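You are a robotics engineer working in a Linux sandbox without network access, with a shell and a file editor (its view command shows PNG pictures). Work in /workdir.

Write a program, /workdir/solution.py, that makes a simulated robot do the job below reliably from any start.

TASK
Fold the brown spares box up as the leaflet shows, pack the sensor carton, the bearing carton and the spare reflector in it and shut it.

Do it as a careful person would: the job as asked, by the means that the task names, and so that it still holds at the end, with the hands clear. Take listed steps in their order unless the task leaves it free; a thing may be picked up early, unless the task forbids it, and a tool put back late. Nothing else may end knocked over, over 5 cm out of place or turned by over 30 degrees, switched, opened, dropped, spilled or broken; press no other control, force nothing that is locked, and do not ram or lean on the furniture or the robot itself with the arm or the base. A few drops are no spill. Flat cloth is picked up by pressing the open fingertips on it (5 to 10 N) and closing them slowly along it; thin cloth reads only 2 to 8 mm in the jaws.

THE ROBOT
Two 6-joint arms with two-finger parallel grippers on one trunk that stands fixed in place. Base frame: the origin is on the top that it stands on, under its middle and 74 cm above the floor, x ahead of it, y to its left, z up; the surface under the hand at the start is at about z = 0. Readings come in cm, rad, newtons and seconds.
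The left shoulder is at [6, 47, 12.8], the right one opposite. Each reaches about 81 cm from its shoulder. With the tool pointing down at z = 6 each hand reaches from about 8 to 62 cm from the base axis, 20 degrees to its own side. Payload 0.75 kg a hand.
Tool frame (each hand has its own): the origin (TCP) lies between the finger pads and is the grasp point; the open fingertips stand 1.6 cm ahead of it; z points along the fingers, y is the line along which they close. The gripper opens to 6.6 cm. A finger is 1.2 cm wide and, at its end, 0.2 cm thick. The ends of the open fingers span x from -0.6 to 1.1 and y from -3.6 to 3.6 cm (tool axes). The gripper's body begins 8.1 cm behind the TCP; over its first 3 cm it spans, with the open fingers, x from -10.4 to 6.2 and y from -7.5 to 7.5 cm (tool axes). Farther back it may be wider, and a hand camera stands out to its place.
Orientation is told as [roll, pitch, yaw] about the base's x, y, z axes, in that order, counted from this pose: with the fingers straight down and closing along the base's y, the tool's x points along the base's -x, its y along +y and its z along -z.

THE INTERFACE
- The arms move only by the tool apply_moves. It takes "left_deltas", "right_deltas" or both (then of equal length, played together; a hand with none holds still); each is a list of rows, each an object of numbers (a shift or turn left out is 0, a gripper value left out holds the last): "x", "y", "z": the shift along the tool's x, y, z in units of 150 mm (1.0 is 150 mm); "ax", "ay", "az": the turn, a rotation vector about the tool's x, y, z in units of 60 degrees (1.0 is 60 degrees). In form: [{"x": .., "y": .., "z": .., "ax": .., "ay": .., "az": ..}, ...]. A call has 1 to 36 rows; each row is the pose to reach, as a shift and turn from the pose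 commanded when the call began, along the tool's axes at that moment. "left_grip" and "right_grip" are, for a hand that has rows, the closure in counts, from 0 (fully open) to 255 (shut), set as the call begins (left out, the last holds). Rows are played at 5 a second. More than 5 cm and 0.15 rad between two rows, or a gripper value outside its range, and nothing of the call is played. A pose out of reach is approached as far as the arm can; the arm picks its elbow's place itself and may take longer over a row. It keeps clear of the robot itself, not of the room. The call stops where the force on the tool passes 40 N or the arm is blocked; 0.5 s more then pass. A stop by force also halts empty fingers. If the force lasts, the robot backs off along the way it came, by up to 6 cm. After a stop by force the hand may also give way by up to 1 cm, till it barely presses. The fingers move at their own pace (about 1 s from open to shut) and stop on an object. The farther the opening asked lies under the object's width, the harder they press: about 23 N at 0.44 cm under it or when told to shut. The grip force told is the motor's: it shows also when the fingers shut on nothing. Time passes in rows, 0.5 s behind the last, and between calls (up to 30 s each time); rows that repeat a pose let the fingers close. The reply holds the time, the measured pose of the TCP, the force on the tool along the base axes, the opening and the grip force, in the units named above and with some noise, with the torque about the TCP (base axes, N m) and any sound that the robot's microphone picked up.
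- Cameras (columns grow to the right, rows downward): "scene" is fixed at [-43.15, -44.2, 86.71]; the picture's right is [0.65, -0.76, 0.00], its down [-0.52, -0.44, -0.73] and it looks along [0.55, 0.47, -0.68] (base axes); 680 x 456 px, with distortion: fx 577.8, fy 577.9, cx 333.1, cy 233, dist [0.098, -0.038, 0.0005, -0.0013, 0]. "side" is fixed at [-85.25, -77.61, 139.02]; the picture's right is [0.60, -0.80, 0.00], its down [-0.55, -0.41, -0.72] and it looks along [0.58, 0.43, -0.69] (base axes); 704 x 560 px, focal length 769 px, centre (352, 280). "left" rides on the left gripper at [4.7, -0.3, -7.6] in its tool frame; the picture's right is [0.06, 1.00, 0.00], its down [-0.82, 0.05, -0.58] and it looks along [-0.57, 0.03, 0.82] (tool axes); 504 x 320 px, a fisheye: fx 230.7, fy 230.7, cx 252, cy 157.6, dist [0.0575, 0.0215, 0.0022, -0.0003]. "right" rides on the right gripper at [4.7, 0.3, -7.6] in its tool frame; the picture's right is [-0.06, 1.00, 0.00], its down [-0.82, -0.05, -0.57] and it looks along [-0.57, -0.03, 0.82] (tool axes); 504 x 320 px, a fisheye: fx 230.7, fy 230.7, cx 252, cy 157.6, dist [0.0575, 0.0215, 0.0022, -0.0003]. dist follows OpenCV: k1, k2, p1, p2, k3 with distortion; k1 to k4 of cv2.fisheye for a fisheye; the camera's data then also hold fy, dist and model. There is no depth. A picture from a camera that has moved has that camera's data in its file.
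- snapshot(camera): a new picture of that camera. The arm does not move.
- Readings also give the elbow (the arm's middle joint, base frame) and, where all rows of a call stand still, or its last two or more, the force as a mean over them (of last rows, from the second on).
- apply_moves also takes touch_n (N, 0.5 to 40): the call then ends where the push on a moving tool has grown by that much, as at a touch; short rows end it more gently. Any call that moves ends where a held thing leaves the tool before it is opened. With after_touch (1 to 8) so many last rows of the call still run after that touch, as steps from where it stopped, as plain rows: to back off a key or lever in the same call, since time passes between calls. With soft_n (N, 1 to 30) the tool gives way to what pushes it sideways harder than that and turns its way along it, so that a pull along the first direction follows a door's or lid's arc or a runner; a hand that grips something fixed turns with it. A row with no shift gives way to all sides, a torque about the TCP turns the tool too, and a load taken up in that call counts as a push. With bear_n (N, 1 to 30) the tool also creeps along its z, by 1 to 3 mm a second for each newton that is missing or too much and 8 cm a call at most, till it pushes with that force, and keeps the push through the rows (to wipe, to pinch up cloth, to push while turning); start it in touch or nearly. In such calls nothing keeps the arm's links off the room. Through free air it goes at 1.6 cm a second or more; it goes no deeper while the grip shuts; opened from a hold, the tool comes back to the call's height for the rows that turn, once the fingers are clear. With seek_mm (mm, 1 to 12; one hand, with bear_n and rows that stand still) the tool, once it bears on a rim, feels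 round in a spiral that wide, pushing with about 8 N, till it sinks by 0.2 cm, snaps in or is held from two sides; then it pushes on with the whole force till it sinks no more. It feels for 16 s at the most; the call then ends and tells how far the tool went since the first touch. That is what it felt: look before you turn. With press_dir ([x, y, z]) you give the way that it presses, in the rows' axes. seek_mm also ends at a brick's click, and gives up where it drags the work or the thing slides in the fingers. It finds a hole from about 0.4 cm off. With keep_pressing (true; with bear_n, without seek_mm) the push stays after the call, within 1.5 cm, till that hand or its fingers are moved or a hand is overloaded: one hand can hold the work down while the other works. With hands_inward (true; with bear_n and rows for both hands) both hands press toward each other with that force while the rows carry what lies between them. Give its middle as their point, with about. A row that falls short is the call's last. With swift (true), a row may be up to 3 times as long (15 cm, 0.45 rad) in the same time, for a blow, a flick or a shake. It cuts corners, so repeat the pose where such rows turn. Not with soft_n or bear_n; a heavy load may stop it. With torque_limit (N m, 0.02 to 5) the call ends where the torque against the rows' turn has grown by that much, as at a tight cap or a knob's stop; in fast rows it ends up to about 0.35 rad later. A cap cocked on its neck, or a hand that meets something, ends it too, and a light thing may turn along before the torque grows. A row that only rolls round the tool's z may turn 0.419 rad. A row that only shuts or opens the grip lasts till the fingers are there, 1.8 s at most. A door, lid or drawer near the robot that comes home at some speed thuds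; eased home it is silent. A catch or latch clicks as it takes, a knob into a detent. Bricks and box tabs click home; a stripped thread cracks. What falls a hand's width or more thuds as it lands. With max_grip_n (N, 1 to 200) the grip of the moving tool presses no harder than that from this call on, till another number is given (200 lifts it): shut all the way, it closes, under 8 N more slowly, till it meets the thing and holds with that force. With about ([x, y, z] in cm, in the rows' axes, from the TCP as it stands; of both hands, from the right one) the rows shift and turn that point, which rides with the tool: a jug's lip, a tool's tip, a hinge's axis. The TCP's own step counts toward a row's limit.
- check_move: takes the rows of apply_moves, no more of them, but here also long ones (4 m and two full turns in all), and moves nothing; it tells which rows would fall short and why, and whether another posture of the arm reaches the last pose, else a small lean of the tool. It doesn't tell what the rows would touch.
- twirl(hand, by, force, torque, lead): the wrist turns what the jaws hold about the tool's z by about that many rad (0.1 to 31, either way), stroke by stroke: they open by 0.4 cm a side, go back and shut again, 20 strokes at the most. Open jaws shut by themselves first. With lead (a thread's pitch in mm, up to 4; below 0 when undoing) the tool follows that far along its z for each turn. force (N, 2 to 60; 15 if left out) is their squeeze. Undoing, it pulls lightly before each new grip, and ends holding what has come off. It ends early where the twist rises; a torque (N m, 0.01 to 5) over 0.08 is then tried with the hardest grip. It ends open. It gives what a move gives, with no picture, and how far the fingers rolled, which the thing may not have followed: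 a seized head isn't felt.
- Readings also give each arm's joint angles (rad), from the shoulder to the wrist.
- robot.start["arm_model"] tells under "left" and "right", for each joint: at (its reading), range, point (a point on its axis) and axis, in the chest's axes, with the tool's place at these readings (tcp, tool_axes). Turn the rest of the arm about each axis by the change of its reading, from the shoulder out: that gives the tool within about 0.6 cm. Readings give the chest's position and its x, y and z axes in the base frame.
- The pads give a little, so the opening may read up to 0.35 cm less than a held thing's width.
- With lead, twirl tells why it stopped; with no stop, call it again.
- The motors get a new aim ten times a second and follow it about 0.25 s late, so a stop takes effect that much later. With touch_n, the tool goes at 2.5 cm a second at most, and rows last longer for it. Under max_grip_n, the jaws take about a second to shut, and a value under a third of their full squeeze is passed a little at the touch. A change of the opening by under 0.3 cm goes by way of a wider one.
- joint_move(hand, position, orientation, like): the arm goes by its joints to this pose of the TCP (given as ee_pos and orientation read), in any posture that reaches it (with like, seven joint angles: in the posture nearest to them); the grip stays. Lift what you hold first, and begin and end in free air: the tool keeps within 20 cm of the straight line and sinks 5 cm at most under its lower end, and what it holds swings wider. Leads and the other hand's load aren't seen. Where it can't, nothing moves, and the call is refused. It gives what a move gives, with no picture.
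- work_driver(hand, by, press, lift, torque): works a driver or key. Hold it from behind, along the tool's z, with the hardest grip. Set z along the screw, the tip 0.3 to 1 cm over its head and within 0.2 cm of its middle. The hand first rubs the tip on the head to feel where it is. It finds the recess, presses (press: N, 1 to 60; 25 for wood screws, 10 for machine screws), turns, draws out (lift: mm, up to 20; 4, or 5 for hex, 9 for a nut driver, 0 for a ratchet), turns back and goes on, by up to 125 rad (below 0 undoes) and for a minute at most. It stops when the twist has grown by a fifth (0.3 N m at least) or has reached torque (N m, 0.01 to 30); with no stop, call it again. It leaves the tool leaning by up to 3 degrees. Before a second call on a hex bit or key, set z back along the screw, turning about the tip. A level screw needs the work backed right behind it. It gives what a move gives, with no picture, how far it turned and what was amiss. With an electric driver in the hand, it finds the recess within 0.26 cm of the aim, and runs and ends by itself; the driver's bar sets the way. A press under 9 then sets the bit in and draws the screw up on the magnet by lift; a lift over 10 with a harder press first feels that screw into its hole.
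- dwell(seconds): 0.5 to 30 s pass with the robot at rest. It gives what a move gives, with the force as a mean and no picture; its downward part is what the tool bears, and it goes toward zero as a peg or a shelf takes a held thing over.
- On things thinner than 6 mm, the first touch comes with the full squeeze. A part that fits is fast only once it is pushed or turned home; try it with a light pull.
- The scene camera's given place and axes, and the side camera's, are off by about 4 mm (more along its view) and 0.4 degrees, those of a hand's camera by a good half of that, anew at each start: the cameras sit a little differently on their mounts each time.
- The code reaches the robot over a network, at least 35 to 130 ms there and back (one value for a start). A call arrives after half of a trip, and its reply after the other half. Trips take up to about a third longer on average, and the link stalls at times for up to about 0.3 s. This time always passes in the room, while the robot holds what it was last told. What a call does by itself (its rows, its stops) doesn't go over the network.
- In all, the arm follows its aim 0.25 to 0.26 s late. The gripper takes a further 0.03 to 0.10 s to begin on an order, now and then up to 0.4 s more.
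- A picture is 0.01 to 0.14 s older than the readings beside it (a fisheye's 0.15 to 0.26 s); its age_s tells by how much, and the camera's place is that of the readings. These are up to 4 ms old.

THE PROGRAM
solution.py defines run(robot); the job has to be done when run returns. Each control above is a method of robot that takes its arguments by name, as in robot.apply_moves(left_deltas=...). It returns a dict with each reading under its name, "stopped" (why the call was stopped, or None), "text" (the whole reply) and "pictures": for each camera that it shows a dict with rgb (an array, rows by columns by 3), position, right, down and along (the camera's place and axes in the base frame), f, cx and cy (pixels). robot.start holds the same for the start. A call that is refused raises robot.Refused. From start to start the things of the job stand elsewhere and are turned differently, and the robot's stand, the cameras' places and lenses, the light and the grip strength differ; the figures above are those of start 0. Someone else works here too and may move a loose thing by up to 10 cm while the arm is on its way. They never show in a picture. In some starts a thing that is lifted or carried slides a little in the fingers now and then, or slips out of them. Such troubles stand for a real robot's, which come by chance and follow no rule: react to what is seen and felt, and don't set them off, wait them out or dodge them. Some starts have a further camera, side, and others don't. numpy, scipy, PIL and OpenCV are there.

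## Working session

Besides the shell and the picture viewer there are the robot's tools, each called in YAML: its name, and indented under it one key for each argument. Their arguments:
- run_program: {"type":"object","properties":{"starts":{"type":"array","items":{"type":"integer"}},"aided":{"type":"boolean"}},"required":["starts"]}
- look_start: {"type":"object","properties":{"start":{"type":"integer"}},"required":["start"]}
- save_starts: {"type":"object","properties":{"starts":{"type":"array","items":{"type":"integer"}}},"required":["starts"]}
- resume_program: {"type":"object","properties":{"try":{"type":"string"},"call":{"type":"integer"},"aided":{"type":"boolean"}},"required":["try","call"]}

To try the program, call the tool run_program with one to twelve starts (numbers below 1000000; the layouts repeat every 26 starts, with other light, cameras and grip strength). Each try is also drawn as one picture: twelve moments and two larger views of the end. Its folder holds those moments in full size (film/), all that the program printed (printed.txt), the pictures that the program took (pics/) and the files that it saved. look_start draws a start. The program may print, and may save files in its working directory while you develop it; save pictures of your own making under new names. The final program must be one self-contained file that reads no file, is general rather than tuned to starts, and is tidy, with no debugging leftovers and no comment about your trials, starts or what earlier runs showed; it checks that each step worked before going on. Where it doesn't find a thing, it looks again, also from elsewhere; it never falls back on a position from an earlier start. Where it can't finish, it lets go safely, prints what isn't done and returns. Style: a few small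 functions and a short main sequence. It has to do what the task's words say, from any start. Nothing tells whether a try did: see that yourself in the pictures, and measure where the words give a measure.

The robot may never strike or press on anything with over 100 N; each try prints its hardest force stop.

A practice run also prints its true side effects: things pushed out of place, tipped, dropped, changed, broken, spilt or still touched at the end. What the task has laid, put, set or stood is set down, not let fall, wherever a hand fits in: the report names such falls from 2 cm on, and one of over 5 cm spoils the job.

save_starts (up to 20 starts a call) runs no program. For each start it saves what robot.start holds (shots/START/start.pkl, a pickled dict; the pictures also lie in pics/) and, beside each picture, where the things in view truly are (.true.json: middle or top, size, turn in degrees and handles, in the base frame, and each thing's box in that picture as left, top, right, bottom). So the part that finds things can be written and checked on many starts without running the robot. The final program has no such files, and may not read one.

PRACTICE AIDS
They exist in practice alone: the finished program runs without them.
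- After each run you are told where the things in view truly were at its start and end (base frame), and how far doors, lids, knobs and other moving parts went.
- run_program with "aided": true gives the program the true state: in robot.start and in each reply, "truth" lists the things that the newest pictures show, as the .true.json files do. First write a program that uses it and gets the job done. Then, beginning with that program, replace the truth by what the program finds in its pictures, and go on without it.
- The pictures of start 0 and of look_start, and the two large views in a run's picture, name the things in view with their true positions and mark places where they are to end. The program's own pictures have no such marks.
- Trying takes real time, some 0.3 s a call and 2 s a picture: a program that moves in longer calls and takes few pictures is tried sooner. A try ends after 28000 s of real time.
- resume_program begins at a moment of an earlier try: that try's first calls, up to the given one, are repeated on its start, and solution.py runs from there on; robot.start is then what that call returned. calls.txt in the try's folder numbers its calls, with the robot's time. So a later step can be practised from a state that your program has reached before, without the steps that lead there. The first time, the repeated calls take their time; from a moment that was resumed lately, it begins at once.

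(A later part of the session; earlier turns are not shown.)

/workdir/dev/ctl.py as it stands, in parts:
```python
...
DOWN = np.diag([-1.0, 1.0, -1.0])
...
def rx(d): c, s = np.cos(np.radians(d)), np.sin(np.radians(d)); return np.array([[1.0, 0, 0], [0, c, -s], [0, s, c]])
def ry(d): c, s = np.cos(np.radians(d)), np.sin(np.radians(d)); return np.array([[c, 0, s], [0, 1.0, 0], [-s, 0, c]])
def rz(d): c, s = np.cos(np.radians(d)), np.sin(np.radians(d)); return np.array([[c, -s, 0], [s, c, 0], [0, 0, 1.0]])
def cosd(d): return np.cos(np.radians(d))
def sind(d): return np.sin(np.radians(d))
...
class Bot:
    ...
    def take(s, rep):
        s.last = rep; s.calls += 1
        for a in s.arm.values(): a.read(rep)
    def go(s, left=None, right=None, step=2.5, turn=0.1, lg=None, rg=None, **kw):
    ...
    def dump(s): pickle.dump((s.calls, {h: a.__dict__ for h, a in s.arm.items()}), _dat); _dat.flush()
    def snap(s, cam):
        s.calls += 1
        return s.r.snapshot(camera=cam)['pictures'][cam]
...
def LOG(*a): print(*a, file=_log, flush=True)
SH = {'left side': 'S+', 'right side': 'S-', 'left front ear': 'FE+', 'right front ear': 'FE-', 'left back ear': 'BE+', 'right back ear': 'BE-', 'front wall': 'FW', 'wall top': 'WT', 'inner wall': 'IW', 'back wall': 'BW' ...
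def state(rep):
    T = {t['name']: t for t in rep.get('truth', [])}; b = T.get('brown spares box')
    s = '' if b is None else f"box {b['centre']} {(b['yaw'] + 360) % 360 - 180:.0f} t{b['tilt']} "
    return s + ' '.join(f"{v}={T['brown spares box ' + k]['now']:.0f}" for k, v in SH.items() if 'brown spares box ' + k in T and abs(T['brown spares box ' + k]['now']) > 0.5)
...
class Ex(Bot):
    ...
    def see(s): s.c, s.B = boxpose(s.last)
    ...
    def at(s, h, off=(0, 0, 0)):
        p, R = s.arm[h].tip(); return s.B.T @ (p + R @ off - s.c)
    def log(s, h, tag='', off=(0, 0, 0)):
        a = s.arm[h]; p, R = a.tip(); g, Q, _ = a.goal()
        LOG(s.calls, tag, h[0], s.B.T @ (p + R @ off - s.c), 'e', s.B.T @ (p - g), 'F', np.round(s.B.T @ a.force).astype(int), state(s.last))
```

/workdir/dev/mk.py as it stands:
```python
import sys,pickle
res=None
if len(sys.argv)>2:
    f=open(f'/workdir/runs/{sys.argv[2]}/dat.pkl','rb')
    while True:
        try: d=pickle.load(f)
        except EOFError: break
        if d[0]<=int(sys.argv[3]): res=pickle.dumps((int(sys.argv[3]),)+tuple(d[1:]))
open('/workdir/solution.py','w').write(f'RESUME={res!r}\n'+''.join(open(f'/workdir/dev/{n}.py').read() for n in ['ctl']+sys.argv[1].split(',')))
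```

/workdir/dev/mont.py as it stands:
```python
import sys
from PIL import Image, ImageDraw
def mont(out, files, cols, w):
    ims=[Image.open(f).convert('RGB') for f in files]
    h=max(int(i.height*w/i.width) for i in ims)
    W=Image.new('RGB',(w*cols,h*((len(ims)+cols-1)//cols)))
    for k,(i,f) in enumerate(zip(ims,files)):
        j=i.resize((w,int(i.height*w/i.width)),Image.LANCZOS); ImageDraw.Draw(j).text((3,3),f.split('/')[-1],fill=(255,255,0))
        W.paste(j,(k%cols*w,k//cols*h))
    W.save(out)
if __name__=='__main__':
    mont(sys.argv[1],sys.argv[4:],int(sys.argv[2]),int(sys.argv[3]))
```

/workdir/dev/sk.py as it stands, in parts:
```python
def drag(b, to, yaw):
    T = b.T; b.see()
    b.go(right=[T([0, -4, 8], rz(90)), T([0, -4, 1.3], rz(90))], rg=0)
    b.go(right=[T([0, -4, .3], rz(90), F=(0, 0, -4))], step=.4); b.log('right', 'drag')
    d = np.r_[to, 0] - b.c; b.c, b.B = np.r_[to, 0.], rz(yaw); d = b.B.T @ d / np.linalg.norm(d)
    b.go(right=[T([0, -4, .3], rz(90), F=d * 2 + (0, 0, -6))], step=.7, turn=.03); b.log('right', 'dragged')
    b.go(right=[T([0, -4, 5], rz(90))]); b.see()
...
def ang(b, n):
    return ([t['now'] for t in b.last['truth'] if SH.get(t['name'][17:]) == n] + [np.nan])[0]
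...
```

```bash
cd /workdir && D=$(ls -d runs/* | tail -1); cat $D/log.txt; python dev/mont.py pics/m.png 2 640 $(ls $D/pics/*right.png | tail -4)
```

```text
tilt 25 P 8 z 0.02
    seat [-1.17 -0.19  0.01] [-11  -4  11] [-0.02  0.11] 0.0
    push [-0.22 -0.11  0.02] [-11  -1   7] [0.01 0.2 ] 0.0
    0.1 [-0.2  -0.06  0.02] [-11   3   2] [0.  0.2] 0.0
    0.2 [-0.2  -0.18  0.05] [-11   1  -2] [-0.02  0.2 ] 0.2
    0.3 [-0.18 -0.15  0.07] [-11   1  -2] [-0.03  0.2 ] 0.4
    0.45 [-0.13 -0.12  0.29] [-10   1  -2] [-0.04  0.21] 2.9
    0.6 [-0.06 -0.11  0.42] [-10   2  -2] [-0.04  0.21] 4.2
    0.8 [ 1.71 -0.41  0.8 ] [ 0  1 -2] [-1.36  0.12] 0.7
tilt 12 P 8 z -0.01
    seat [-0.99 -0.14  0.01] [-10  -3  13] [-0.11 -0.02] 0.7
    push [-0.28 -0.12  0.01] [-13  -1   6] [-0.08  0.01] 0.6
    0.1 [-0.26 -0.06  0.01] [-11   1   1] [-0.09  0.03] 0.6
    0.2 [-0.23 -0.03  0.01] [-11   2  -2] [-0.09  0.03] 0.6
    0.3 [-0.24 -0.07  0.17] [-11   3  -3] [-0.09  0.02] 2.3
    0.45 [-0.18 -0.11  0.3 ] [-10   1  -3] [-0.09  0.02] 4.0
    0.6 [-0.13 -0.09  0.48] [-10   0  -3] [-0.09  0.02] 6.3
    0.8 [-0.08 -0.12  0.66] [-11   1  -4] [-0.09  0.02] 8.2
tilt 12 P 4 z 0.01
    seat [-0.79 -0.34  0.01] [-8 -4  9] [-0.11 -0.04] 0.0
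    push [-0.49 -0.35  0.01] [-8 -4  8] [-0.1  -0.02] 0.0
    0.1 [-0.27 -0.28  0.01] [-8 -1 -1] [-0.1  -0.02] 0.0
    0.2 [-0.26 -0.22  0.01] [-9  0 -2] [-0.1  -0.02] 0.1
    0.3 [-0.24 -0.21  0.15] [-8  1 -2] [-0.1  -0.02] 1.7
    0.45 [-0.21 -0.19  0.39] [-7 -1 -4] [-0.1  -0.02] 4.6
    0.6 [ 0.95 -0.16  0.74] [ 0  1 -2] [-0.1  -0.02] 0.9
    0.8 [ 0.96 -0.17  0.88] [ 0  0 -2] [-0.1  -0.02] 0.9
tilt 5 P 6 z -0.00
    seat [-0.9  -0.28  0.01] [-9 -5  8] [-0.14 -0.01] 0.9
    push [-0.16 -0.28 -0.01] [-9 -2  4] [-0.1   0.04] 0.9
    0.1 [-0.13 -0.23  0.02] [-9 -1 -1] [-0.1   0.04] 1.2
    0.2 [-0.11 -0.17  0.02] [-9  1 -2] [-0.1   0.04] 1.3
    0.3 [-0.12 -0.16  0.26] [-8  1 -3] [-0.1   0.04] 4.2
    0.45 [-0.06 -0.16  0.42] [-7 -1 -2] [-0.1   0.04] 5.9
    0.6 [-0.05 -0.16  0.56] [-8  1 -4] [-0.1   0.04] 7.4
    0.8 [ 0.02 -0.17  0.74] [-8  0 -4] [-0.1   0.04] 9.9
tilt 25 P 4 z 0.06
    seat [-0.21 -0.24 -0.02] [-4  2  3] [0.   0.01] 0.0
    push [-0.21 -0.25 -0.02] [-6 -1  2] [0.02 0.03] 0.0
    0.1 [-0.19 -0.2  -0.02] [-6  2  0] [0.02 0.03] 0.0
    0.2 [-0.2  -0.32  0.07] [-6  0 -2] [0.02 0.04] 0.3
    0.3 [-0.19 -0.32  0.16] [-7  1 -1] [0.02 0.04] 0.3
    0.45 [ 0.92 -0.39  0.35] [-1  1 -1] [0.01 0.03] 0.0
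    0.6 [ 0.94 -0.41  0.52] [ 0  0 -1] [0.   0.03] 0.0
    0.8 [ 0.94 -0.34  0.81] [ 1 -1 -2] [-0.01  0.04] 0.0
```

View /workdir/pics/m.png

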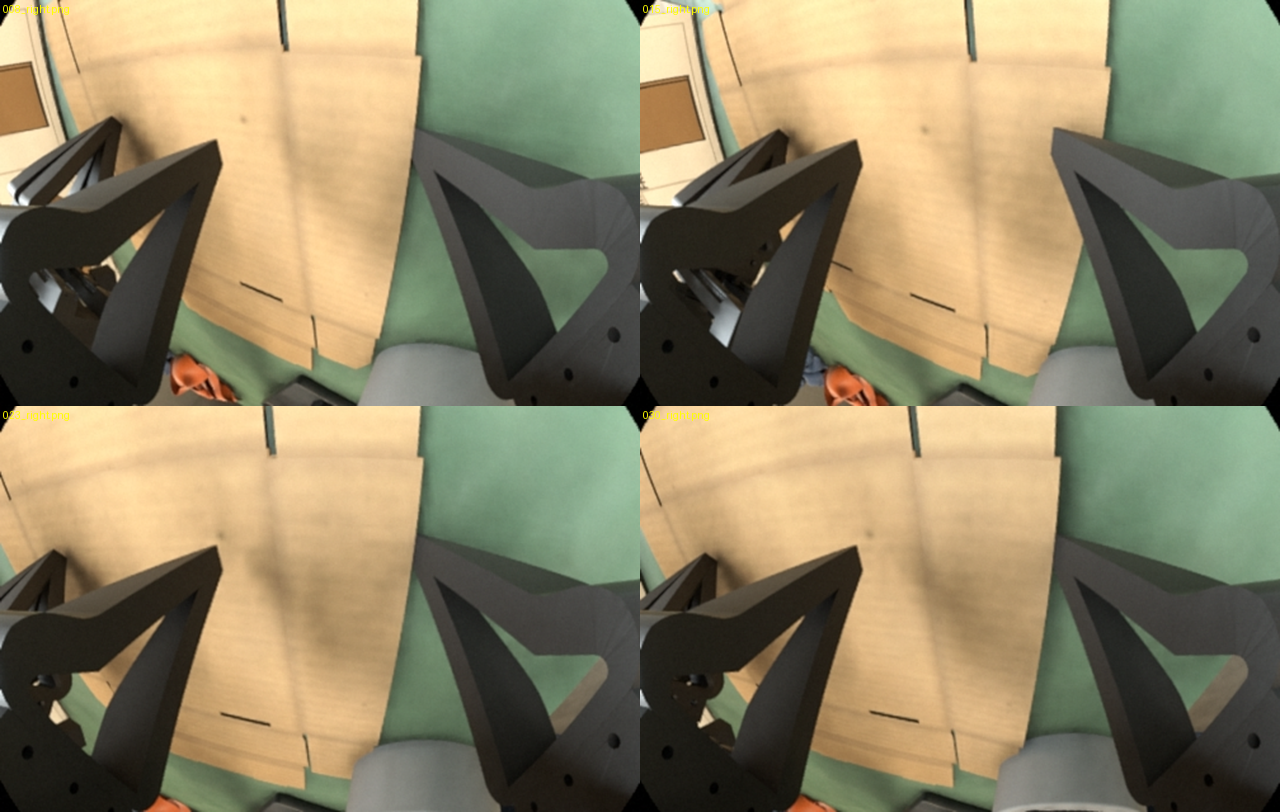

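```bash
cd /workdir && cat > dev/e10.py <<'E'
def lift3(b, e, out, flip, hold, tilt, P, yaw=0, roll=0, N=14, shut=False, zs=(.35,.6,.8,1.0), L=4.8, pic=False):
    T = b.T; b.see(); O = rz(out); n = O[:, 0]; e = np.r_[e, 0.]
    f = -np.array((0, flip * (-.2 if shut else 3.3), 0)); Rr = O @ rz(yaw) @ rx(roll) @ ry(tilt) @ rz(90 * flip); RL = rx(-30) @ rz(-90); hold = np.r_[hold, .3]
    b.go(right=[T(e + .9 * n + 1.2 * Z, Rr, f)], left=[T(hold + Z, RL)], rg=255 * shut, lg=255)
    b.go(right=[T(e + .9 * n + .2 * sind(tilt) * Z, Rr, f, (0, 0, -2))], left=[T(hold, RL, F=(0, 0, -6))], step=.4); z = b.at('right', f)[2]; hold = b.at('left')
    b.go(right=[T(e + z * Z, Rr, f, -2 * n)] + [T(e + z * Z, Rr, f, -P * n * k) for k in (.5, .75, 1)], left=[T(hold, RL, F=(0, 0, -N))] + [T(hold, RL, F=.6 * P * n * k - N * Z) for k in (.5, .75, 1)], step=.3)
    p = b.at('right', f); a0 = ang(b, 'S-')
    o = [f'tilt {tilt} P {P} yaw {yaw} roll {roll} z {z:.2f} {p - e} a0 {a0} |']
    if pic: b.snap('right')
    for h in zs:
        a = np.degrees(h / L); d = lambda a: n * cosd(a) + Z * sind(a)
        b.go(right=[T(e + z * Z + L * (d(a) - n), Rr, f, -P * d(a) + min(a / 10, 1.5) * d(a + 90))], step=.15); q = b.at('right', f) - p
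        o.append(f'{q[2]:.2f}/{np.radians(ang(b, "S-") - a0) * L:.2f}')
        if q[0] > .6: o.append('off'); break
    LOG(*o, b.c)
    if pic: b.snap('right')
    p = b.at('right', f)
    b.go(right=[T(p + n, Rr, f), T(e + 1.5 * n + 3 * Z, Rr, f)], left=[T(hold, RL, F=-5 * Z), T(hold + Z, RL)], step=1)
def run(robot):
    b = Ex(robot); T = b.T
    drag(b, [19, -18], 5)
    b.go(right=[T([-8, -8, 15], rz(90))], left=[([22, 25, 20], rz(-70) @ DOWN), T([5, 0, 4], rx(-30) @ rz(-90))])
    for tilt in (5, 12, 25, 45):
      for yaw, P in ((0, 8), (-10, 8), (10, 8), (0, 5)):
        lift3(b, [-13.45, 0], 180, -1, [5, 0], tilt, P, yaw)
E
python dev/mk.py sk,e10
```

```text
(no output)
```

run_program:
  starts: [0]
  aided: true

```text
start 0: the program ran to its end; ended at 178 s after 127 calls; force stops 0; side effects: none; picture: runs/016_start0/film.png
truly, at the start (base frame, cm): brown spares box middle [19.5, -9.6, 0.2], turned -175.0 degrees; sensor carton middle [10.7, 32.7, 1.5], turned -14.0 degrees; brown spares box inside top [19.5, -9.7, 0.3], turned -175.0 degrees; bearing carton middle [8.3, 25.0, 1.4], turned -14.0 degrees; spare reflector middle [5.9, 17.4, 1.3], turned -21.0 degrees; orange wiper middle [35.2, 45.7, 1.9], its own corners [[25.3, 43.6, 2.6], [26.5, 51.3, 0.1], [45.1, 55.6, 0.1], [32.3, 41.2, 1.0]], 28% lying open; brown spares box lid flap middle [22.2, -39.7, 0.2], turned to 0.0 degrees (shut 90.0, open 0.0); brown spares box left lid wing middle [31.4, -29.5, 0.2], turned to 0.0 degrees (shut 90.0, open 0.0); blue t-shirt middle [57.2, 47.6, 4.6], its own corners (two of the hem, then the upper outer ends) [[47.3, 51.9, 0.2], [50.5, 50.0, 0.1], [47.5, 43.6, 3.1], [47.5, 45.1, 0.4]], the middle of its top edge [63.0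, 45.4, 7.9], 13% lying open; brown spares box lid middle [21.3, -30.1, 0.2], turned to 0.0 degrees (shut 90.0, open 0.0); brown spares box left back ear middle [31.4, -19.0, 0.2], turned to 0.0 degrees (shut 90.0, open 0.0); brown spares box right lid wing middle [11.4, -31.3, 0.2], turned to 0.0 degrees (shut 90.0, open 0.0); brown spares box back wall middle [20.4, -20.1, 0.2], turned to -0.0 degrees (shut 90.0, open 0.0); spares tray middle [8.3, 25.0, 0.7], turned -17.0 degrees; brown spares box left side middle [30.5, -8.6, 0.2], turned to 0.0 degrees (shut 90.0, open 0.0); leaflet middle [48.7, -5.2, 13.3], turned -106.0 degrees
truly, at the end (base frame, cm): brown spares box middle [18.8, -15.2, 0.2], turned -166.0 degrees; sensor carton middle [10.7, 32.7, 1.5], turned -14.0 degrees; brown spares box inside top [18.8, -15.3, 0.3], turned -166.0 degrees; bearing carton middle [8.3, 25.0, 1.4], turned -14.0 degrees; spare reflector middle [5.9, 17.4, 1.3], turned -21.0 degrees; brown spares box left side middle [29.5, -12.5, 0.2], turned to 0.4 degrees (shut 90.0, open 0.0); brown spares box right side middle [8.0, -17.9, 0.2], turned to 0.0 degrees (shut 90.0, open 0.0); brown spares box front wall middle [16.2, -4.9, 0.2], turned to 0.1 degrees (shut 90.0, open 0.0); brown spares box left front ear middle [26.9, -2.1, 0.2], turned to 0.2 degrees (shut 90.0, open 0.0); brown spares box right front ear middle [5.4, -7.4, 0.2], turned to 0.2 degrees (shut 90.0, open 0.0); brown spares box back wall middle [21.4, -25.4, 0.2], turned to -0.0 degrees (shut 90.0, open 0.0); brown spares box right back ear middle [10.6, -28.1, 0.2], turned to 0.3 degrees (shut 90.0, open 0.0); brown spares box left back ear middle [32.1, -22.7, 0.2], turned to 0.5 degrees (shut 90.0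, open 0.0); brown spares box wall top middle [15.5, -2.3, 0.2], turned to -0.0 degrees (shut 90.0, open 0.0); brown spares box inner wall middle [14.9, 0.4, 0.2], turned to -0.0 degrees (shut 90.0, open 0.0); brown spares box lid middle [23.8, -35.2, 0.2], turned to 0.0 degrees (shut 90.0, open 0.0)
truly, parts that move: brown spares box lid flap turns from 90 (shut) to 0 (open) degrees: 0 at the start, 0 to 0 on the way, 0 at the end; brown spares box left lid wing turns from 90 (shut) to 0 (open) degrees: 0 at the start, 0 to 0 on the way, 0 at the end; brown spares box lid turns from 90 (shut) to 0 (open) degrees: 0 at the start, 0 to 0 on the way, 0 at the end; brown spares box left back ear turns from 90 (shut) to 0 (open) degrees: 0 at the start, 0 to 0.5 on the way, 0.5 at the end; brown spares box right lid wing turns from 90 (shut) to 0 (open) degrees: 0 at the start, 0 to 0 on the way, 0 at the end; brown spares box back wall turns from 90 (shut) to 0 (open) degrees: -0 at the start, -0 to 0.2 on the way, -0 at the end; brown spares box left side turns from 90 (shut) to 0 (open) degrees: 0 at the start, 0 to 0.4 on the way, 0.4 at the end; brown spares box right side turns from 90 (shut) to 0 (open) degrees: 0 at the start, 0 to 11.2 on the way, 0 at the end
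```

```bash
cd /workdir && D=$(ls -d runs/* | tail -1); cat $D/log.txt; python -c "import mujoco; print(mujoco.__version__)"
```

```text
2 drag r [-0.19 -4.28  0.24] e [-0.19 -0.28 -0.06] F [ 0 -2 11] box [19.5, -9.6, 0.2] 5 t0 
3 dragged r [-0.14 -4.14  0.28] e [-0.14 -0.14 -0.02] F [1 4 6] box [19.1, -16.9, 0.2] 8 t0 
tilt 5 P 8 yaw 0 roll 0 z 0.00 [-0.21 -0.22  0.01] a0 0.1 | 0.27/0.28 0.44/0.47 0.74/0.75 0.83/0.85 [ 19.  -17.1   0. ]
tilt 5 P 8 yaw -10 roll 0 z 0.01 [-0.23 -0.16  0.02] a0 0.1 | 0.31/0.30 0.49/0.51 0.70/0.74 0.89/0.90 [ 18.9 -17.    0. ]
tilt 5 P 8 yaw 10 roll 0 z 0.01 [-0.3  -0.3   0.01] a0 0.0 | 0.28/0.30 0.58/0.59 0.64/0.67 0.91/0.94 [ 18.9 -17.    0. ]
tilt 5 P 5 yaw 0 roll 0 z -0.01 [-0.26 -0.34 -0.01] a0 0.0 | 0.24/0.23 0.49/0.50 0.67/0.69 0.80/0.80 [ 18.9 -16.9   0. ]
tilt 12 P 8 yaw 0 roll 0 z 0.01 [-0.18 -0.26  0.02] a0 0.0 | 0.38/0.38 0.51/0.52 0.76/0.76 1.12/0.00 off [ 18.8 -16.6   0. ]
tilt 12 P 8 yaw -10 roll 0 z 0.02 [-0.26 -0.18  0.02] a0 0.1 | 0.29/0.29 0.57/0.58 0.80/0.77 0.93/0.93 [ 18.8 -16.5   0. ]
tilt 12 P 8 yaw 10 roll 0 z 0.03 [-0.28 -0.24  0.02] a0 -0.0 | 0.33/0.31 0.61/0.59 0.76/0.76 0.91/0.91 [ 18.8 -16.3   0. ]
tilt 12 P 5 yaw 0 roll 0 z 0.02 [-0.27 -0.3   0.02] a0 -0.0 | 0.34/0.34 0.54/0.50 0.89/0.03 off [ 18.9 -16.2   0. ]
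tilt 25 P 8 yaw 0 roll 0 z 0.06 [-0.25 -0.25  0.02] a0 0.0 | 0.24/0.19 0.62/0.08 off [ 18.8 -16.1   0. ]
tilt 25 P 8 yaw -10 roll 0 z 0.14 [-0.27 -0.21  0.07] a0 0.5 | 0.29/0.30 0.51/0.51 0.76/0.76 1.11/-0.04 off [ 18.8 -16.    0. ]
tilt 25 P 8 yaw 10 roll 0 z 0.04 [-0.33 -0.1   0.05] a0 -0.0 | 0.29/0.22 0.44/0.37 0.82/0.07 off [ 18.7 -16.    0. ]
tilt 25 P 5 yaw 0 roll 0 z 0.04 [-0.2  -0.26  0.03] a0 0.5 | 0.35/0.24 0.59/0.03 off [ 18.8 -16.    0. ]
tilt 45 P 8 yaw 0 roll 0 z 0.07 [-0.21 -0.12  0.08] a0 0.8 | 0.26/0.27 0.49/0.49 0.58/0.56 0.70/0.67 [ 18.7 -15.7   0. ]
tilt 45 P 8 yaw -10 roll 0 z 0.12 [-0.27 -0.01  0.11] a0 0.2 | 0.35/0.39 0.57/0.59 0.75/0.75 0.89/0.89 [ 18.7 -15.6   0. ]
tilt 45 P 8 yaw 10 roll 0 z 0.06 [-0.26 -0.01  0.07] a0 0.0 | 0.19/0.02 0.45/0.26 0.65/0.46 0.79/0.62 [ 18.8 -15.5   0. ]
tilt 45 P 5 yaw 0 roll 0 z 0.07 [-0.26 -0.    0.06] a0 0.0 | 0.37/0.35 0.55/0.47 0.67/0.58 0.89/0.75 [ 18.8 -15.2   0. ]
3.10.0
```

```bash
cd /workdir
cat > dev/sk.py <<'E'
X, Y, Z = np.eye(3)
def ang(b, n):
    return ([t['now'] for t in b.last['truth'] if SH.get(t['name'][17:]) == n] + [np.nan])[0]
def drag(b, to, yaw):
    T = b.T; b.see()
    b.go(right=[T([0, -4, 8], rz(90)), T([0, -4, 1.3], rz(90))], rg=0)
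    b.go(right=[T([0, -4, .3], rz(90), F=(0, 0, -4))], step=.4)
    d = np.r_[to, 0] - b.c; b.c, b.B = np.r_[to, 0.], rz(yaw); d = b.B.T @ d / np.linalg.norm(d)
    b.go(right=[T([0, -4, .3], rz(90), F=d * 2 + (0, 0, -6))], step=.7, turn=.03)
    b.go(right=[T([0, -4, 5], rz(90))]); b.see()
RL = rx(-30) @ rz(-90)
def side(b, s, P=6, N=16, A=26, over=108, y=0):
    T = b.T; b.see(); n = s * X; name = 'S+' if s > 0 else 'S-'
    e = np.array([13.45 * s, y, 0]); f = np.array([0, -3.3 * s, 0]); R = lambda t: ry(s * t) @ rz(90); hold = np.array([-6 * s, y + 2, .3]); L = 4.8
    d = lambda a: n * cosd(a) + Z * sind(a)
    b.go(right=[T(e + .9 * n + 7 * Z, R(5), f), T(e + .9 * n + 1.2 * Z, R(5), f)], left=[T(hold + 6 * Z, RL), T(hold + Z, RL)], rg=0, lg=255)
    b.go(right=[T(e + .9 * n, R(5), f, -2 * Z)], left=[T(hold, RL, F=-6 * Z)], step=.4); e[2] = b.at('right', f)[2]; hold = b.at('left')
    b.go(right=[T(e, R(5), f, -2 * n), T(e, R(5), f, -P * n)], left=[T(hold, RL, F=-N * Z), T(hold, RL, F=.4 * P * n - N * Z)], step=.3)
    p = b.at('right', f); LOG(b.calls, name, 'seat', p - e); e[0] = p[0]
    for a0, a in ((0, 8), (8, 14), (14, 20), (20, A)):
        b.go(right=[T(e + L * (d(t) - n), R(5 - .62 * t), f, -P * d(t) + min(t / 5, 2.5) * d(t + 90)) for t in np.linspace(a0, a, 5)[1:]]); b.log('right', a, f)
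    b.go(right=[T(e + L * (d(A) - n) + 1.2 * n, R(0), f), T(e + .8 * n + .5 * Z, R(8), f), T(e + .8 * n, R(8), f, -Z)], step=.5); b.log('right', 'rest', f)
    a0 = ang(b, name); o = e - L * n - L * sind(a0) * Z
    b.go(right=[T(o + L * d(a0), R(8), f, -4 * n)], step=.3); b.log('right', 'seat', f)
    for a in (25, 40, 55):
        b.go(right=[T(o + L * d(t), R(8), f, -3 * d(t) + min((t - a0) / 5, 2.5) * d(t + 90)) for t in np.linspace(a - 12, a, 4)]); b.log('right', a, f)
    for a in (75, 90, over):
        b.go(right=[T(e - L * n + .15 * d(a - 90) + .15 * Z + 3.5 * d(a), R(0), f, 3.5 * d(a + 90))], step=.4); b.log('right', a, f)
    b.go(right=[T(e - L * n + 3.5 * d(60), R(0), f)], step=.6); b.log('right', 'rest', f)
    b.go(right=[T(e - L * n + 3.5 * d(60) + 5 * Z, R(0), f)], left=[T(hold, RL, F=-5 * Z), T(hold + 7 * Z, RL)]); b.log('right', 'rest', f)
E
cat > dev/e11.py <<'E'
def run(robot):
    b = Ex(robot); T = b.T
    drag(b, [17, -20], 0); drag(b, [15, -19], 0)
    b.go(right=[T([0, -8, 25], rz(90))], left=[([22, 25, 20], rz(-70) @ DOWN), T([5, 12, 10], RL)]); b.snap('right')
    side(b, -1); side(b, 1)
    b.go(right=[T([0, -12, 20], rz(90))], left=[T([0, 18, 10], RL)]); b.snap('right')
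    for k in range(3): b.take(robot.dwell(seconds=10)); b.dump(); LOG(b.calls, state(b.last))
E
python dev/mk.py sk,e11
```

```text
(no output)
```

run_program:
  starts: [0]
  aided: true

```text
start 0: the program ran to its end; ended at 104 s after 49 calls; force stops 0; side effects: none; picture: runs/017_start0/film.png
truly, at the start (base frame, cm): brown spares box middle [19.5, -9.6, 0.2], turned -175.0 degrees; sensor carton middle [10.7, 32.7, 1.5], turned -14.0 degrees; brown spares box inside top [19.5, -9.7, 0.3], turned -175.0 degrees; bearing carton middle [8.3, 25.0, 1.4], turned -14.0 degrees; spare reflector middle [5.9, 17.4, 1.3], turned -21.0 degrees; orange wiper middle [35.2, 45.7, 1.9], its own corners [[25.3, 43.6, 2.6], [26.5, 51.3, 0.1], [45.1, 55.6, 0.1], [32.3, 41.2, 1.0]], 28% lying open; brown spares box lid flap middle [22.2, -39.7, 0.2], turned to 0.0 degrees (shut 90.0, open 0.0); brown spares box left lid wing middle [31.4, -29.5, 0.2], turned to 0.0 degrees (shut 90.0, open 0.0); blue t-shirt middle [57.2, 47.6, 4.6], its own corners (two of the hem, then the upper outer ends) [[47.3, 51.9, 0.2], [50.5, 50.0, 0.1], [47.5, 43.6, 3.1], [47.5, 45.1, 0.4]], the middle of its top edge [63.0, 45.4, 7.9], 13% lying open; brown spares box lid middle [21.3, -30.1, 0.2], turned to 0.0 degrees (shut 90.0, open 0.0); brown spares box left back ear middle [31.4, -19.0, 0.2], turned to 0.0 degrees (shut 90.0, open 0.0); brown spares box right lid wing middle [11.4, -31.3, 0.2], turned to 0.0 degrees (shut 90.0, open 0.0); brown spares box back wall middle [20.4, -20.1, 0.2], turned to -0.0 degrees (shut 90.0, open 0.0); spares tray middle [8.3, 25.0, 0.7], turned -17.0 degrees; brown spares box left side middle [30.5, -8.6, 0.2], turned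 to 0.0 degrees (shut 90.0, open 0.0); leaflet middle [48.7, -5.2, 13.3], turned -106.0 degrees
truly, at the end (base frame, cm): brown spares box middle [14.7, -18.4, 0.2], turned -173.0 degrees; sensor carton middle [10.7, 32.7, 1.5], turned -14.0 degrees; brown spares box inside top [14.7, -18.6, 0.3], turned -173.0 degrees; bearing carton middle [8.3, 25.0, 1.4], turned -14.0 degrees; spare reflector middle [5.9, 17.4, 1.3], turned -21.0 degrees; brown spares box inner wall middle [12.8, -2.5, 0.2], turned to 0.0 degrees (shut 90.0, open 0.0); brown spares box wall top middle [13.1, -5.2, 0.2], turned to 0.0 degrees (shut 90.0, open 0.0); brown spares box front wall middle [13.4, -7.9, 0.2], turned to 0.0 degrees (shut 90.0, open 0.0); brown spares box right front ear middle [2.4, -9.1, 0.2], turned to -0.0 degrees (shut 90.0, open 0.0); brown spares box left front ear middle [24.4, -6.4, 0.2], turned to 0.0 degrees (shut 90.0, open 0.0); brown spares box back wall middle [16.0, -28.9, 0.2], turned to 0.0 degrees (shut 90.0, open 0.0); brown spares box lid middle [17.2, -38.9, 0.2], turned to -0.0 degrees (shut 90.0, open 0.0); brown spares box left back ear middle [26.9, -27.5, 0.2], turned to 0.2 degrees (shut 90.0, open 0.0); brown spares box right back ear middle [5.0, -30.2, 0.2], turned to 0.2 degrees (shut 90.0, open 0.0); brown spares box right side middle [3.7, -19.7, 0.2], turned to 0.6 degrees (shut 90.0, open 0.0); brown spares box left lid wing middle [27.2, -38.0, 0.2], turned to 0.0 degrees (shut 90.0, open 0.0)
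truly, parts that move: brown spares box lid flap turns from 90 (shut) to 0 (open) degrees: 0 at the start, 0 to 0 on the way, 0 at the end; brown spares box left lid wing turns from 90 (shut) to 0 (open) degrees: 0 at the start, 0 to 0 on the way, 0 at the end; brown spares box lid turns from 90 (shut) to 0 (open) degrees: 0 at the start, 0 to 0 on the way, -0 at the end; brown spares box left back ear turns from 90 (shut) to 0 (open) degrees: 0 at the start, 0 to 0.2 on the way, 0.2 at the end; brown spares box right lid wing turns from 90 (shut) to 0 (open) degrees: 0 at the start, 0 to 0.1 on the way, 0.1 at the end; brown spares box back wall turns from 90 (shut) to 0 (open) degrees: -0 at the start, -0 to -0 on the way, 0 at the end; brown spares box left side turns from 90 (shut) to 0 (open) degrees: 0 at the start, 0 to 0.2 on the way, 0.2 at the end; brown spares box right side turns from 90 (shut) to 0 (open) degrees: 0 at the start, 0 to 7.5 on the way, 0.6 at the end
```

```bash
cd /workdir && D=$(ls -d runs/* | tail -1); cat $D/log.txt
```

```text
13 S- seat [-0.27 -0.14 -0.01]
14 8 r [-13.46  -0.12   0.61] e [ 0.22 -0.13 -0.06] F [-5  1 -4] box [14.9, -18.7, 0.2] 7 t0 S-=8
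15 14 r [-12.54   0.11   1.35] e [1.04 0.08 0.21] F [ 0 -1 -2] box [14.9, -18.7, 0.2] 7 t0 
16 20 r [-12.38   0.12   1.79] e [1.06 0.08 0.18] F [-1 -1 -1] box [14.8, -18.7, 0.2] 7 t0 
17 26 r [-12.21  -0.03   2.12] e [ 1.03 -0.09  0.04] F [ 0 -3  0] box [14.8, -18.7, 0.2] 7 t0 
18 rest r [-14.32  -0.11   0.02] e [ 0.2 -0.1  0. ] F [-1 -1  7] box [14.8, -18.7, 0.2] 7 t0 
19 seat r [-13.72  -0.08   0.01] e [ 0.   -0.06 -0.02] F [-7 -1  6] box [14.8, -18.7, 0.2] 7 t0 
20 25 r [-12.67  -0.09   2.05] e [ 0.6  -0.12  0.04] F [-1  0 -2] box [14.8, -18.7, 0.2] 7 t0 S-=1
21 40 r [-12.06  -0.18   2.99] e [ 0.54 -0.21 -0.07] F [ 0  0 -2] box [14.8, -18.7, 0.2] 7 t0 S-=1
22 55 r [-11.    -0.29   3.76] e [ 0.67 -0.32 -0.15] F [-1  2 -3] box [14.8, -18.7, 0.2] 7 t0 S-=1
23 75 r [-9.4  -0.04  3.58] e [ 0.57 -0.07  0.1 ] F [-1 -1 -1] box [14.8, -18.7, 0.2] 7 t0 S-=1
24 90 r [-8.42 -0.11  3.68] e [ 0.65 -0.14  0.03] F [ 0 -3  0] box [14.8, -18.7, 0.2] 7 t0 S-=1
25 108 r [-7.34 -0.23  3.55] e [ 0.64 -0.25  0.02] F [-1 -2  1] box [14.8, -18.7, 0.2] 7 t0 S-=1
26 rest r [-10.64  -0.15   2.99] e [ 0.03 -0.16 -0.06] F [ 1  2 -1] box [14.8, -18.7, 0.2] 7 t0 S-=1
27 rest r [-10.73  -0.15   8.08] e [-0.06 -0.17  0.01] F [-1 -1 -2] box [14.7, -18.4, 0.2] 7 t0 S-=1
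  !! ['left hand out of reach, approached as far as the arm can: row 2 (row 2: the arm would meet the other arm; shor', 'right hand out of reach, approached as far as the arm can: row 2 (row 2: the arm would meet the other arm; sho']
  !! ['stopped in row 1 (left hand): the arm was blocked (arm near the other arm); the commanded pose is now the meas']
  !! ['right hand out of reach, approached as far as the arm can: row 2 (row 2: the arm would meet the other arm; sho']
30 S+ seat [-13.75  -0.26  -0.01]
31 8 r [-1.    0.03  8.2 ] e [-0.66  0.   -0.2 ] F [2 0 0] box [14.7, -18.4, 0.2] 7 t0 S-=1
32 14 r [-1.38  0.35  8.81] e [-0.94  0.28 -0.08] F [1 3 1] box [14.7, -18.4, 0.2] 7 t0 S-=1
33 20 r [-1.47  0.4   9.22] e [-0.89  0.32 -0.14] F [0 3 0] box [14.7, -18.4, 0.2] 7 t0 S-=1
34 26 r [-1.61  0.23  9.45] e [-0.84  0.16 -0.36] F [ 0  3 -1] box [14.7, -18.4, 0.2] 7 t0 S-=1
  !! ['right hand out of reach, approached as far as the arm can: row 5 (row 5: the arm would meet the other arm; sho']
35 rest r [0.68 0.21 9.53] e [ 0.03 -0.06  0.  ] F [-2 -2  0] box [14.7, -18.4, 0.2] 7 t0 S-=1
  !! ['right hand out of reach, approached as far as the arm can: row 1 (row 1: the arm would meet the other arm; sho']
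36 seat r [0.68 0.22 9.54] e [ 0.03 -0.06  0.  ] F [-2 -2  0] box [14.7, -18.4, 0.2] 7 t0 S-=1
  !! ['right hand out of reach, approached as far as the arm can: row 1 (row 1: the arm would meet the other arm; sho']
37 25 r [0.85 0.27 9.55] e [ 0.19 -0.02 -0.  ] F [-1 -2  0] box [14.7, -18.4, 0.2] 7 t0 S-=1
38 40 r [-1.8   0.21 10.82] e [-0.38  0.18  0.02] F [ 0  0 -1] box [14.7, -18.4, 0.2] 7 t0 S-=1
39 55 r [-2.68  0.03 11.18] e [-0.33  0.03 -0.45] F [ 2  0 -6] box [14.7, -18.4, 0.2] 7 t0 S-=1
40 75 r [-4.26  0.14 11.28] e [-0.22  0.1   0.06] F [0 3 1] box [14.7, -18.4, 0.2] 7 t0 S-=1
41 90 r [-5.1   0.07 11.37] e [-0.16  0.02 -0.02] F [1 3 0] box [14.7, -18.4, 0.2] 7 t0 S-=1
42 108 r [-6.16  0.04 11.2 ] e [-0.12 -0.01 -0.07] F [0 2 0] box [14.7, -18.4, 0.2] 7 t0 S-=1
43 rest r [-2.95 -0.21 10.59] e [ 0.4  -0.22 -0.21] F [ 0 -2  0] box [14.7, -18.4, 0.2] 7 t0 S-=1
44 rest r [-2.86  0.11 15.8 ] e [ 0.49  0.07 -0.02] F [ 0  0 -2] box [14.7, -18.4, 0.2] 7 t0 S-=1
47 box [14.7, -18.4, 0.2] 7 t0 S-=1
48 box [14.7, -18.4, 0.2] 7 t0 S-=1
49 box [14.7, -18.4, 0.2] 7 t0 S-=1
```

```bash
cd /workdir && cat > dev/e10.py <<'E'
def lift3(b, P, t0, k, A=24, N=18, s=-1, y=0):
    T = b.T; b.see(); n = s * X; name = 'S-'
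    e = np.array([13.45 * s, y, 0]); f = np.array([0, -3.3 * s, 0]); R = lambda t: ry(s * t) @ rz(90); hold = np.array([-6 * s, y + 1, .3]); L = 4.8
    d = lambda a: n * cosd(a) + Z * sind(a)
    b.go(right=[T(e + .9 * n + 1.2 * Z, R(t0), f)], left=[T(hold + Z, RL)], rg=0, lg=255)
    b.go(right=[T(e + .9 * n, R(t0), f, -2 * Z)], left=[T(hold, RL, F=-6 * Z)], step=.4); e[2] = b.at('right', f)[2]; hold = b.at('left')
    b.go(right=[T(e, R(t0), f, -2 * n), T(e, R(t0), f, -P * n)], left=[T(hold, RL, F=-N * Z), T(hold, RL, F=.5 * P * n - N * Z)], step=.3)
    p = b.at('right', f); e[0] = p[0]; a0 = ang(b, name); o = []; F = []
    for t in np.arange(1, A + .1, 1):
        b.go(right=[T(e + L * (d(t) - n), R(t0 - k * t), f, -P * d(t) + min(t / 5, 2.5) * d(t + 90))]); q = b.at('right', f) - p; a = ang(b, name)
        o.append(f'{a:.0f}:{100 * (q[2] - L * (sind(a) - sind(a0))):.0f}')
        if q[2] - L * sind(a) > .4: break
        F.append(np.round((b.B.T @ b.R.force)).astype(int))
    LOG(f'P {P} t0 {t0} k {k} a0 {a0}', *o, *F[-2:])
    p = b.at('right', f)
    b.go(right=[T(p + n, R(t0), f), T(e + 1.5 * n + 3 * Z, R(t0), f)], left=[T(hold, RL, F=-5 * Z), T(hold + Z, RL)], step=1); LOG('   rest', ang(b, name))
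def run(robot):
    b = Ex(robot); T = b.T
    b.go(left=[T([0, 12, 1.3], RL)], right=[T([0, -18, 1.3], rz(90))], lg=255, rg=255)
    b.go(left=[T([0, 12, .3], RL, F=-18 * Z)], right=[T([0, -18, .3], rz(90), F=-5 * Z)], step=.4)
    for k in (2, 4, 6, 8, 10, 12):
        b.go(right=[T([0, -18, .3], rz(90), F=-5 * Z - k * Y)]); b.log('right', k)
    b.go(left=[T([0, 12, 4], RL)], right=[T([0, -18, 4], rz(90))]); b.go(right=[T([-11, -8, 4], rz(90))], rg=0)
    for P, t0, k in ((3, 5, 0), (5, 25, 0), (8, 25, 0), (5, 12, 0), (5, 5, .6), (5, 5, 0), (8, 12, 0), (8, 5, .6), (8, 5, 0), (12, 5, 0), (12, 5, .6)):
        lift3(b, P, t0, k)
E
python dev/mk.py sk,e10 017_start0 10
```

```text
(no output)
```

resume_program:
  try: "017_start0"
  call: 10
  aided: true

```text
start 0: the program ran to its end; ended at 190 s after 154 calls; force stops 3, the hardest at 44 N; side effects: none; picture: runs/018_start0/film.png
truly, at the start (base frame, cm): brown spares box middle [19.5, -9.6, 0.2], turned -175.0 degrees; sensor carton middle [10.7, 32.7, 1.5], turned -14.0 degrees; brown spares box inside top [19.5, -9.7, 0.3], turned -175.0 degrees; bearing carton middle [8.3, 25.0, 1.4], turned -14.0 degrees; spare reflector middle [5.9, 17.4, 1.3], turned -21.0 degrees; orange wiper middle [35.2, 45.7, 1.9], its own corners [[25.3, 43.6, 2.6], [26.5, 51.3, 0.1], [45.1, 55.6, 0.1], [32.3, 41.2, 1.0]], 28% lying open; brown spares box lid flap middle [22.2, -39.7, 0.2], turned to 0.0 degrees (shut 90.0, open 0.0); brown spares box left lid wing middle [31.4, -29.5, 0.2], turned to 0.0 degrees (shut 90.0, open 0.0); blue t-shirt middle [57.2, 47.6, 4.6], its own corners (two of the hem, then the upper outer ends) [[47.3, 51.9, 0.2], [50.5, 50.0, 0.1], [47.5, 43.6, 3.1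], [47.5, 45.1, 0.4]], the middle of its top edge [63.0, 45.4, 7.9], 13% lying open; brown spares box lid middle [21.3, -30.1, 0.2], turned to 0.0 degrees (shut 90.0, open 0.0); brown spares box left back ear middle [31.4, -19.0, 0.2], turned to 0.0 degrees (shut 90.0, open 0.0); brown spares box right lid wing middle [11.4, -31.3, 0.2], turned to 0.0 degrees (shut 90.0, open 0.0); brown spares box back wall middle [20.4, -20.1, 0.2], turned to -0.0 degrees (shut 90.0, open 0.0); spares tray middle [8.3, 25.0, 0.7], turned -17.0 degrees; brown spares box left side middle [30.5, -8.6, 0.2], turned to 0.0 degrees (shut 90.0, open 0.0); leaflet middle [48.7, -5.2, 13.3], turned -106.0 degrees
truly, at the end (base frame, cm): brown spares box middle [20.9, -25.2, 0.2], turned -172.0 degrees; sensor carton middle [10.7, 32.7, 1.5], turned -14.0 degrees; brown spares box inside top [20.9, -25.4, 0.3], turned -172.0 degrees; bearing carton middle [8.3, 25.0, 1.4], turned -14.0 degrees; spare reflector middle [5.9, 17.4, 1.3], turned -21.0 degrees; brown spares box right side middle [9.9, -26.7, 0.2], turned to 1.3 degrees (shut 90.0, open 0.0); brown spares box front wall middle [19.5, -14.7, 0.2], turned to 0.1 degrees (shut 90.0, open 0.0); brown spares box left side middle [31.9, -23.8, 0.2], turned to 0.5 degrees (shut 90.0, open 0.0); brown spares box left front ear middle [30.4, -13.1, 0.2], turned to 0.2 degrees (shut 90.0, open 0.0); brown spares box wall top middle [19.1, -12.0, 0.2], turned to 0.9 degrees (shut 90.0, open 0.0); brown spares box right front ear middle [8.5, -16.0, 0.2], turned to 0.2 degrees (shut 90.0, open 0.0); brown spares box right back ear middle [11.3, -37.1, 0.2], turned to 0.1 degrees (shut 90.0, open 0.0); brown spares box inner wall middle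 [18.8, -9.3, 0.2], turned to -0.0 degrees (shut 90.0, open 0.0); brown spares box back wall middle [22.3, -35.7, 0.2], turned to -0.0 degrees (shut 90.0, open 0.0); brown spares box left back ear middle [33.2, -34.2, 0.2], turned to 0.3 degrees (shut 90.0, open 0.0); brown spares box right lid wing middle [13.7, -47.3, 0.2], turned to 0.1 degrees (shut 90.0, open 0.0)
truly, parts that move: brown spares box lid flap turns from 90 (shut) to 0 (open) degrees: 0 at the start, 0 to 0 on the way, 0 at the end; brown spares box left lid wing turns from 90 (shut) to 0 (open) degrees: 0 at the start, 0 to 0 on the way, 0 at the end; brown spares box lid turns from 90 (shut) to 0 (open) degrees: 0 at the start, 0 to 0 on the way, 0 at the end; brown spares box left back ear turns from 90 (shut) to 0 (open) degrees: 0 at the start, 0 to 0.3 on the way, 0.3 at the end; brown spares box right lid wing turns from 90 (shut) to 0 (open) degrees: 0 at the start, 0 to 0.1 on the way, 0.1 at the end; brown spares box back wall turns from 90 (shut) to 0 (open) degrees: -0 at the start, -0.1 to 0.1 on the way, -0 at the end; brown spares box left side turns from 90 (shut) to 0 (open) degrees: 0 at the start, 0 to 0.6 on the way, 0.5 at the end; brown spares box right side turns from 90 (shut) to 0 (open) degrees: 0 at the start, 0 to 14.3 on the way, 1.3 at the end
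```

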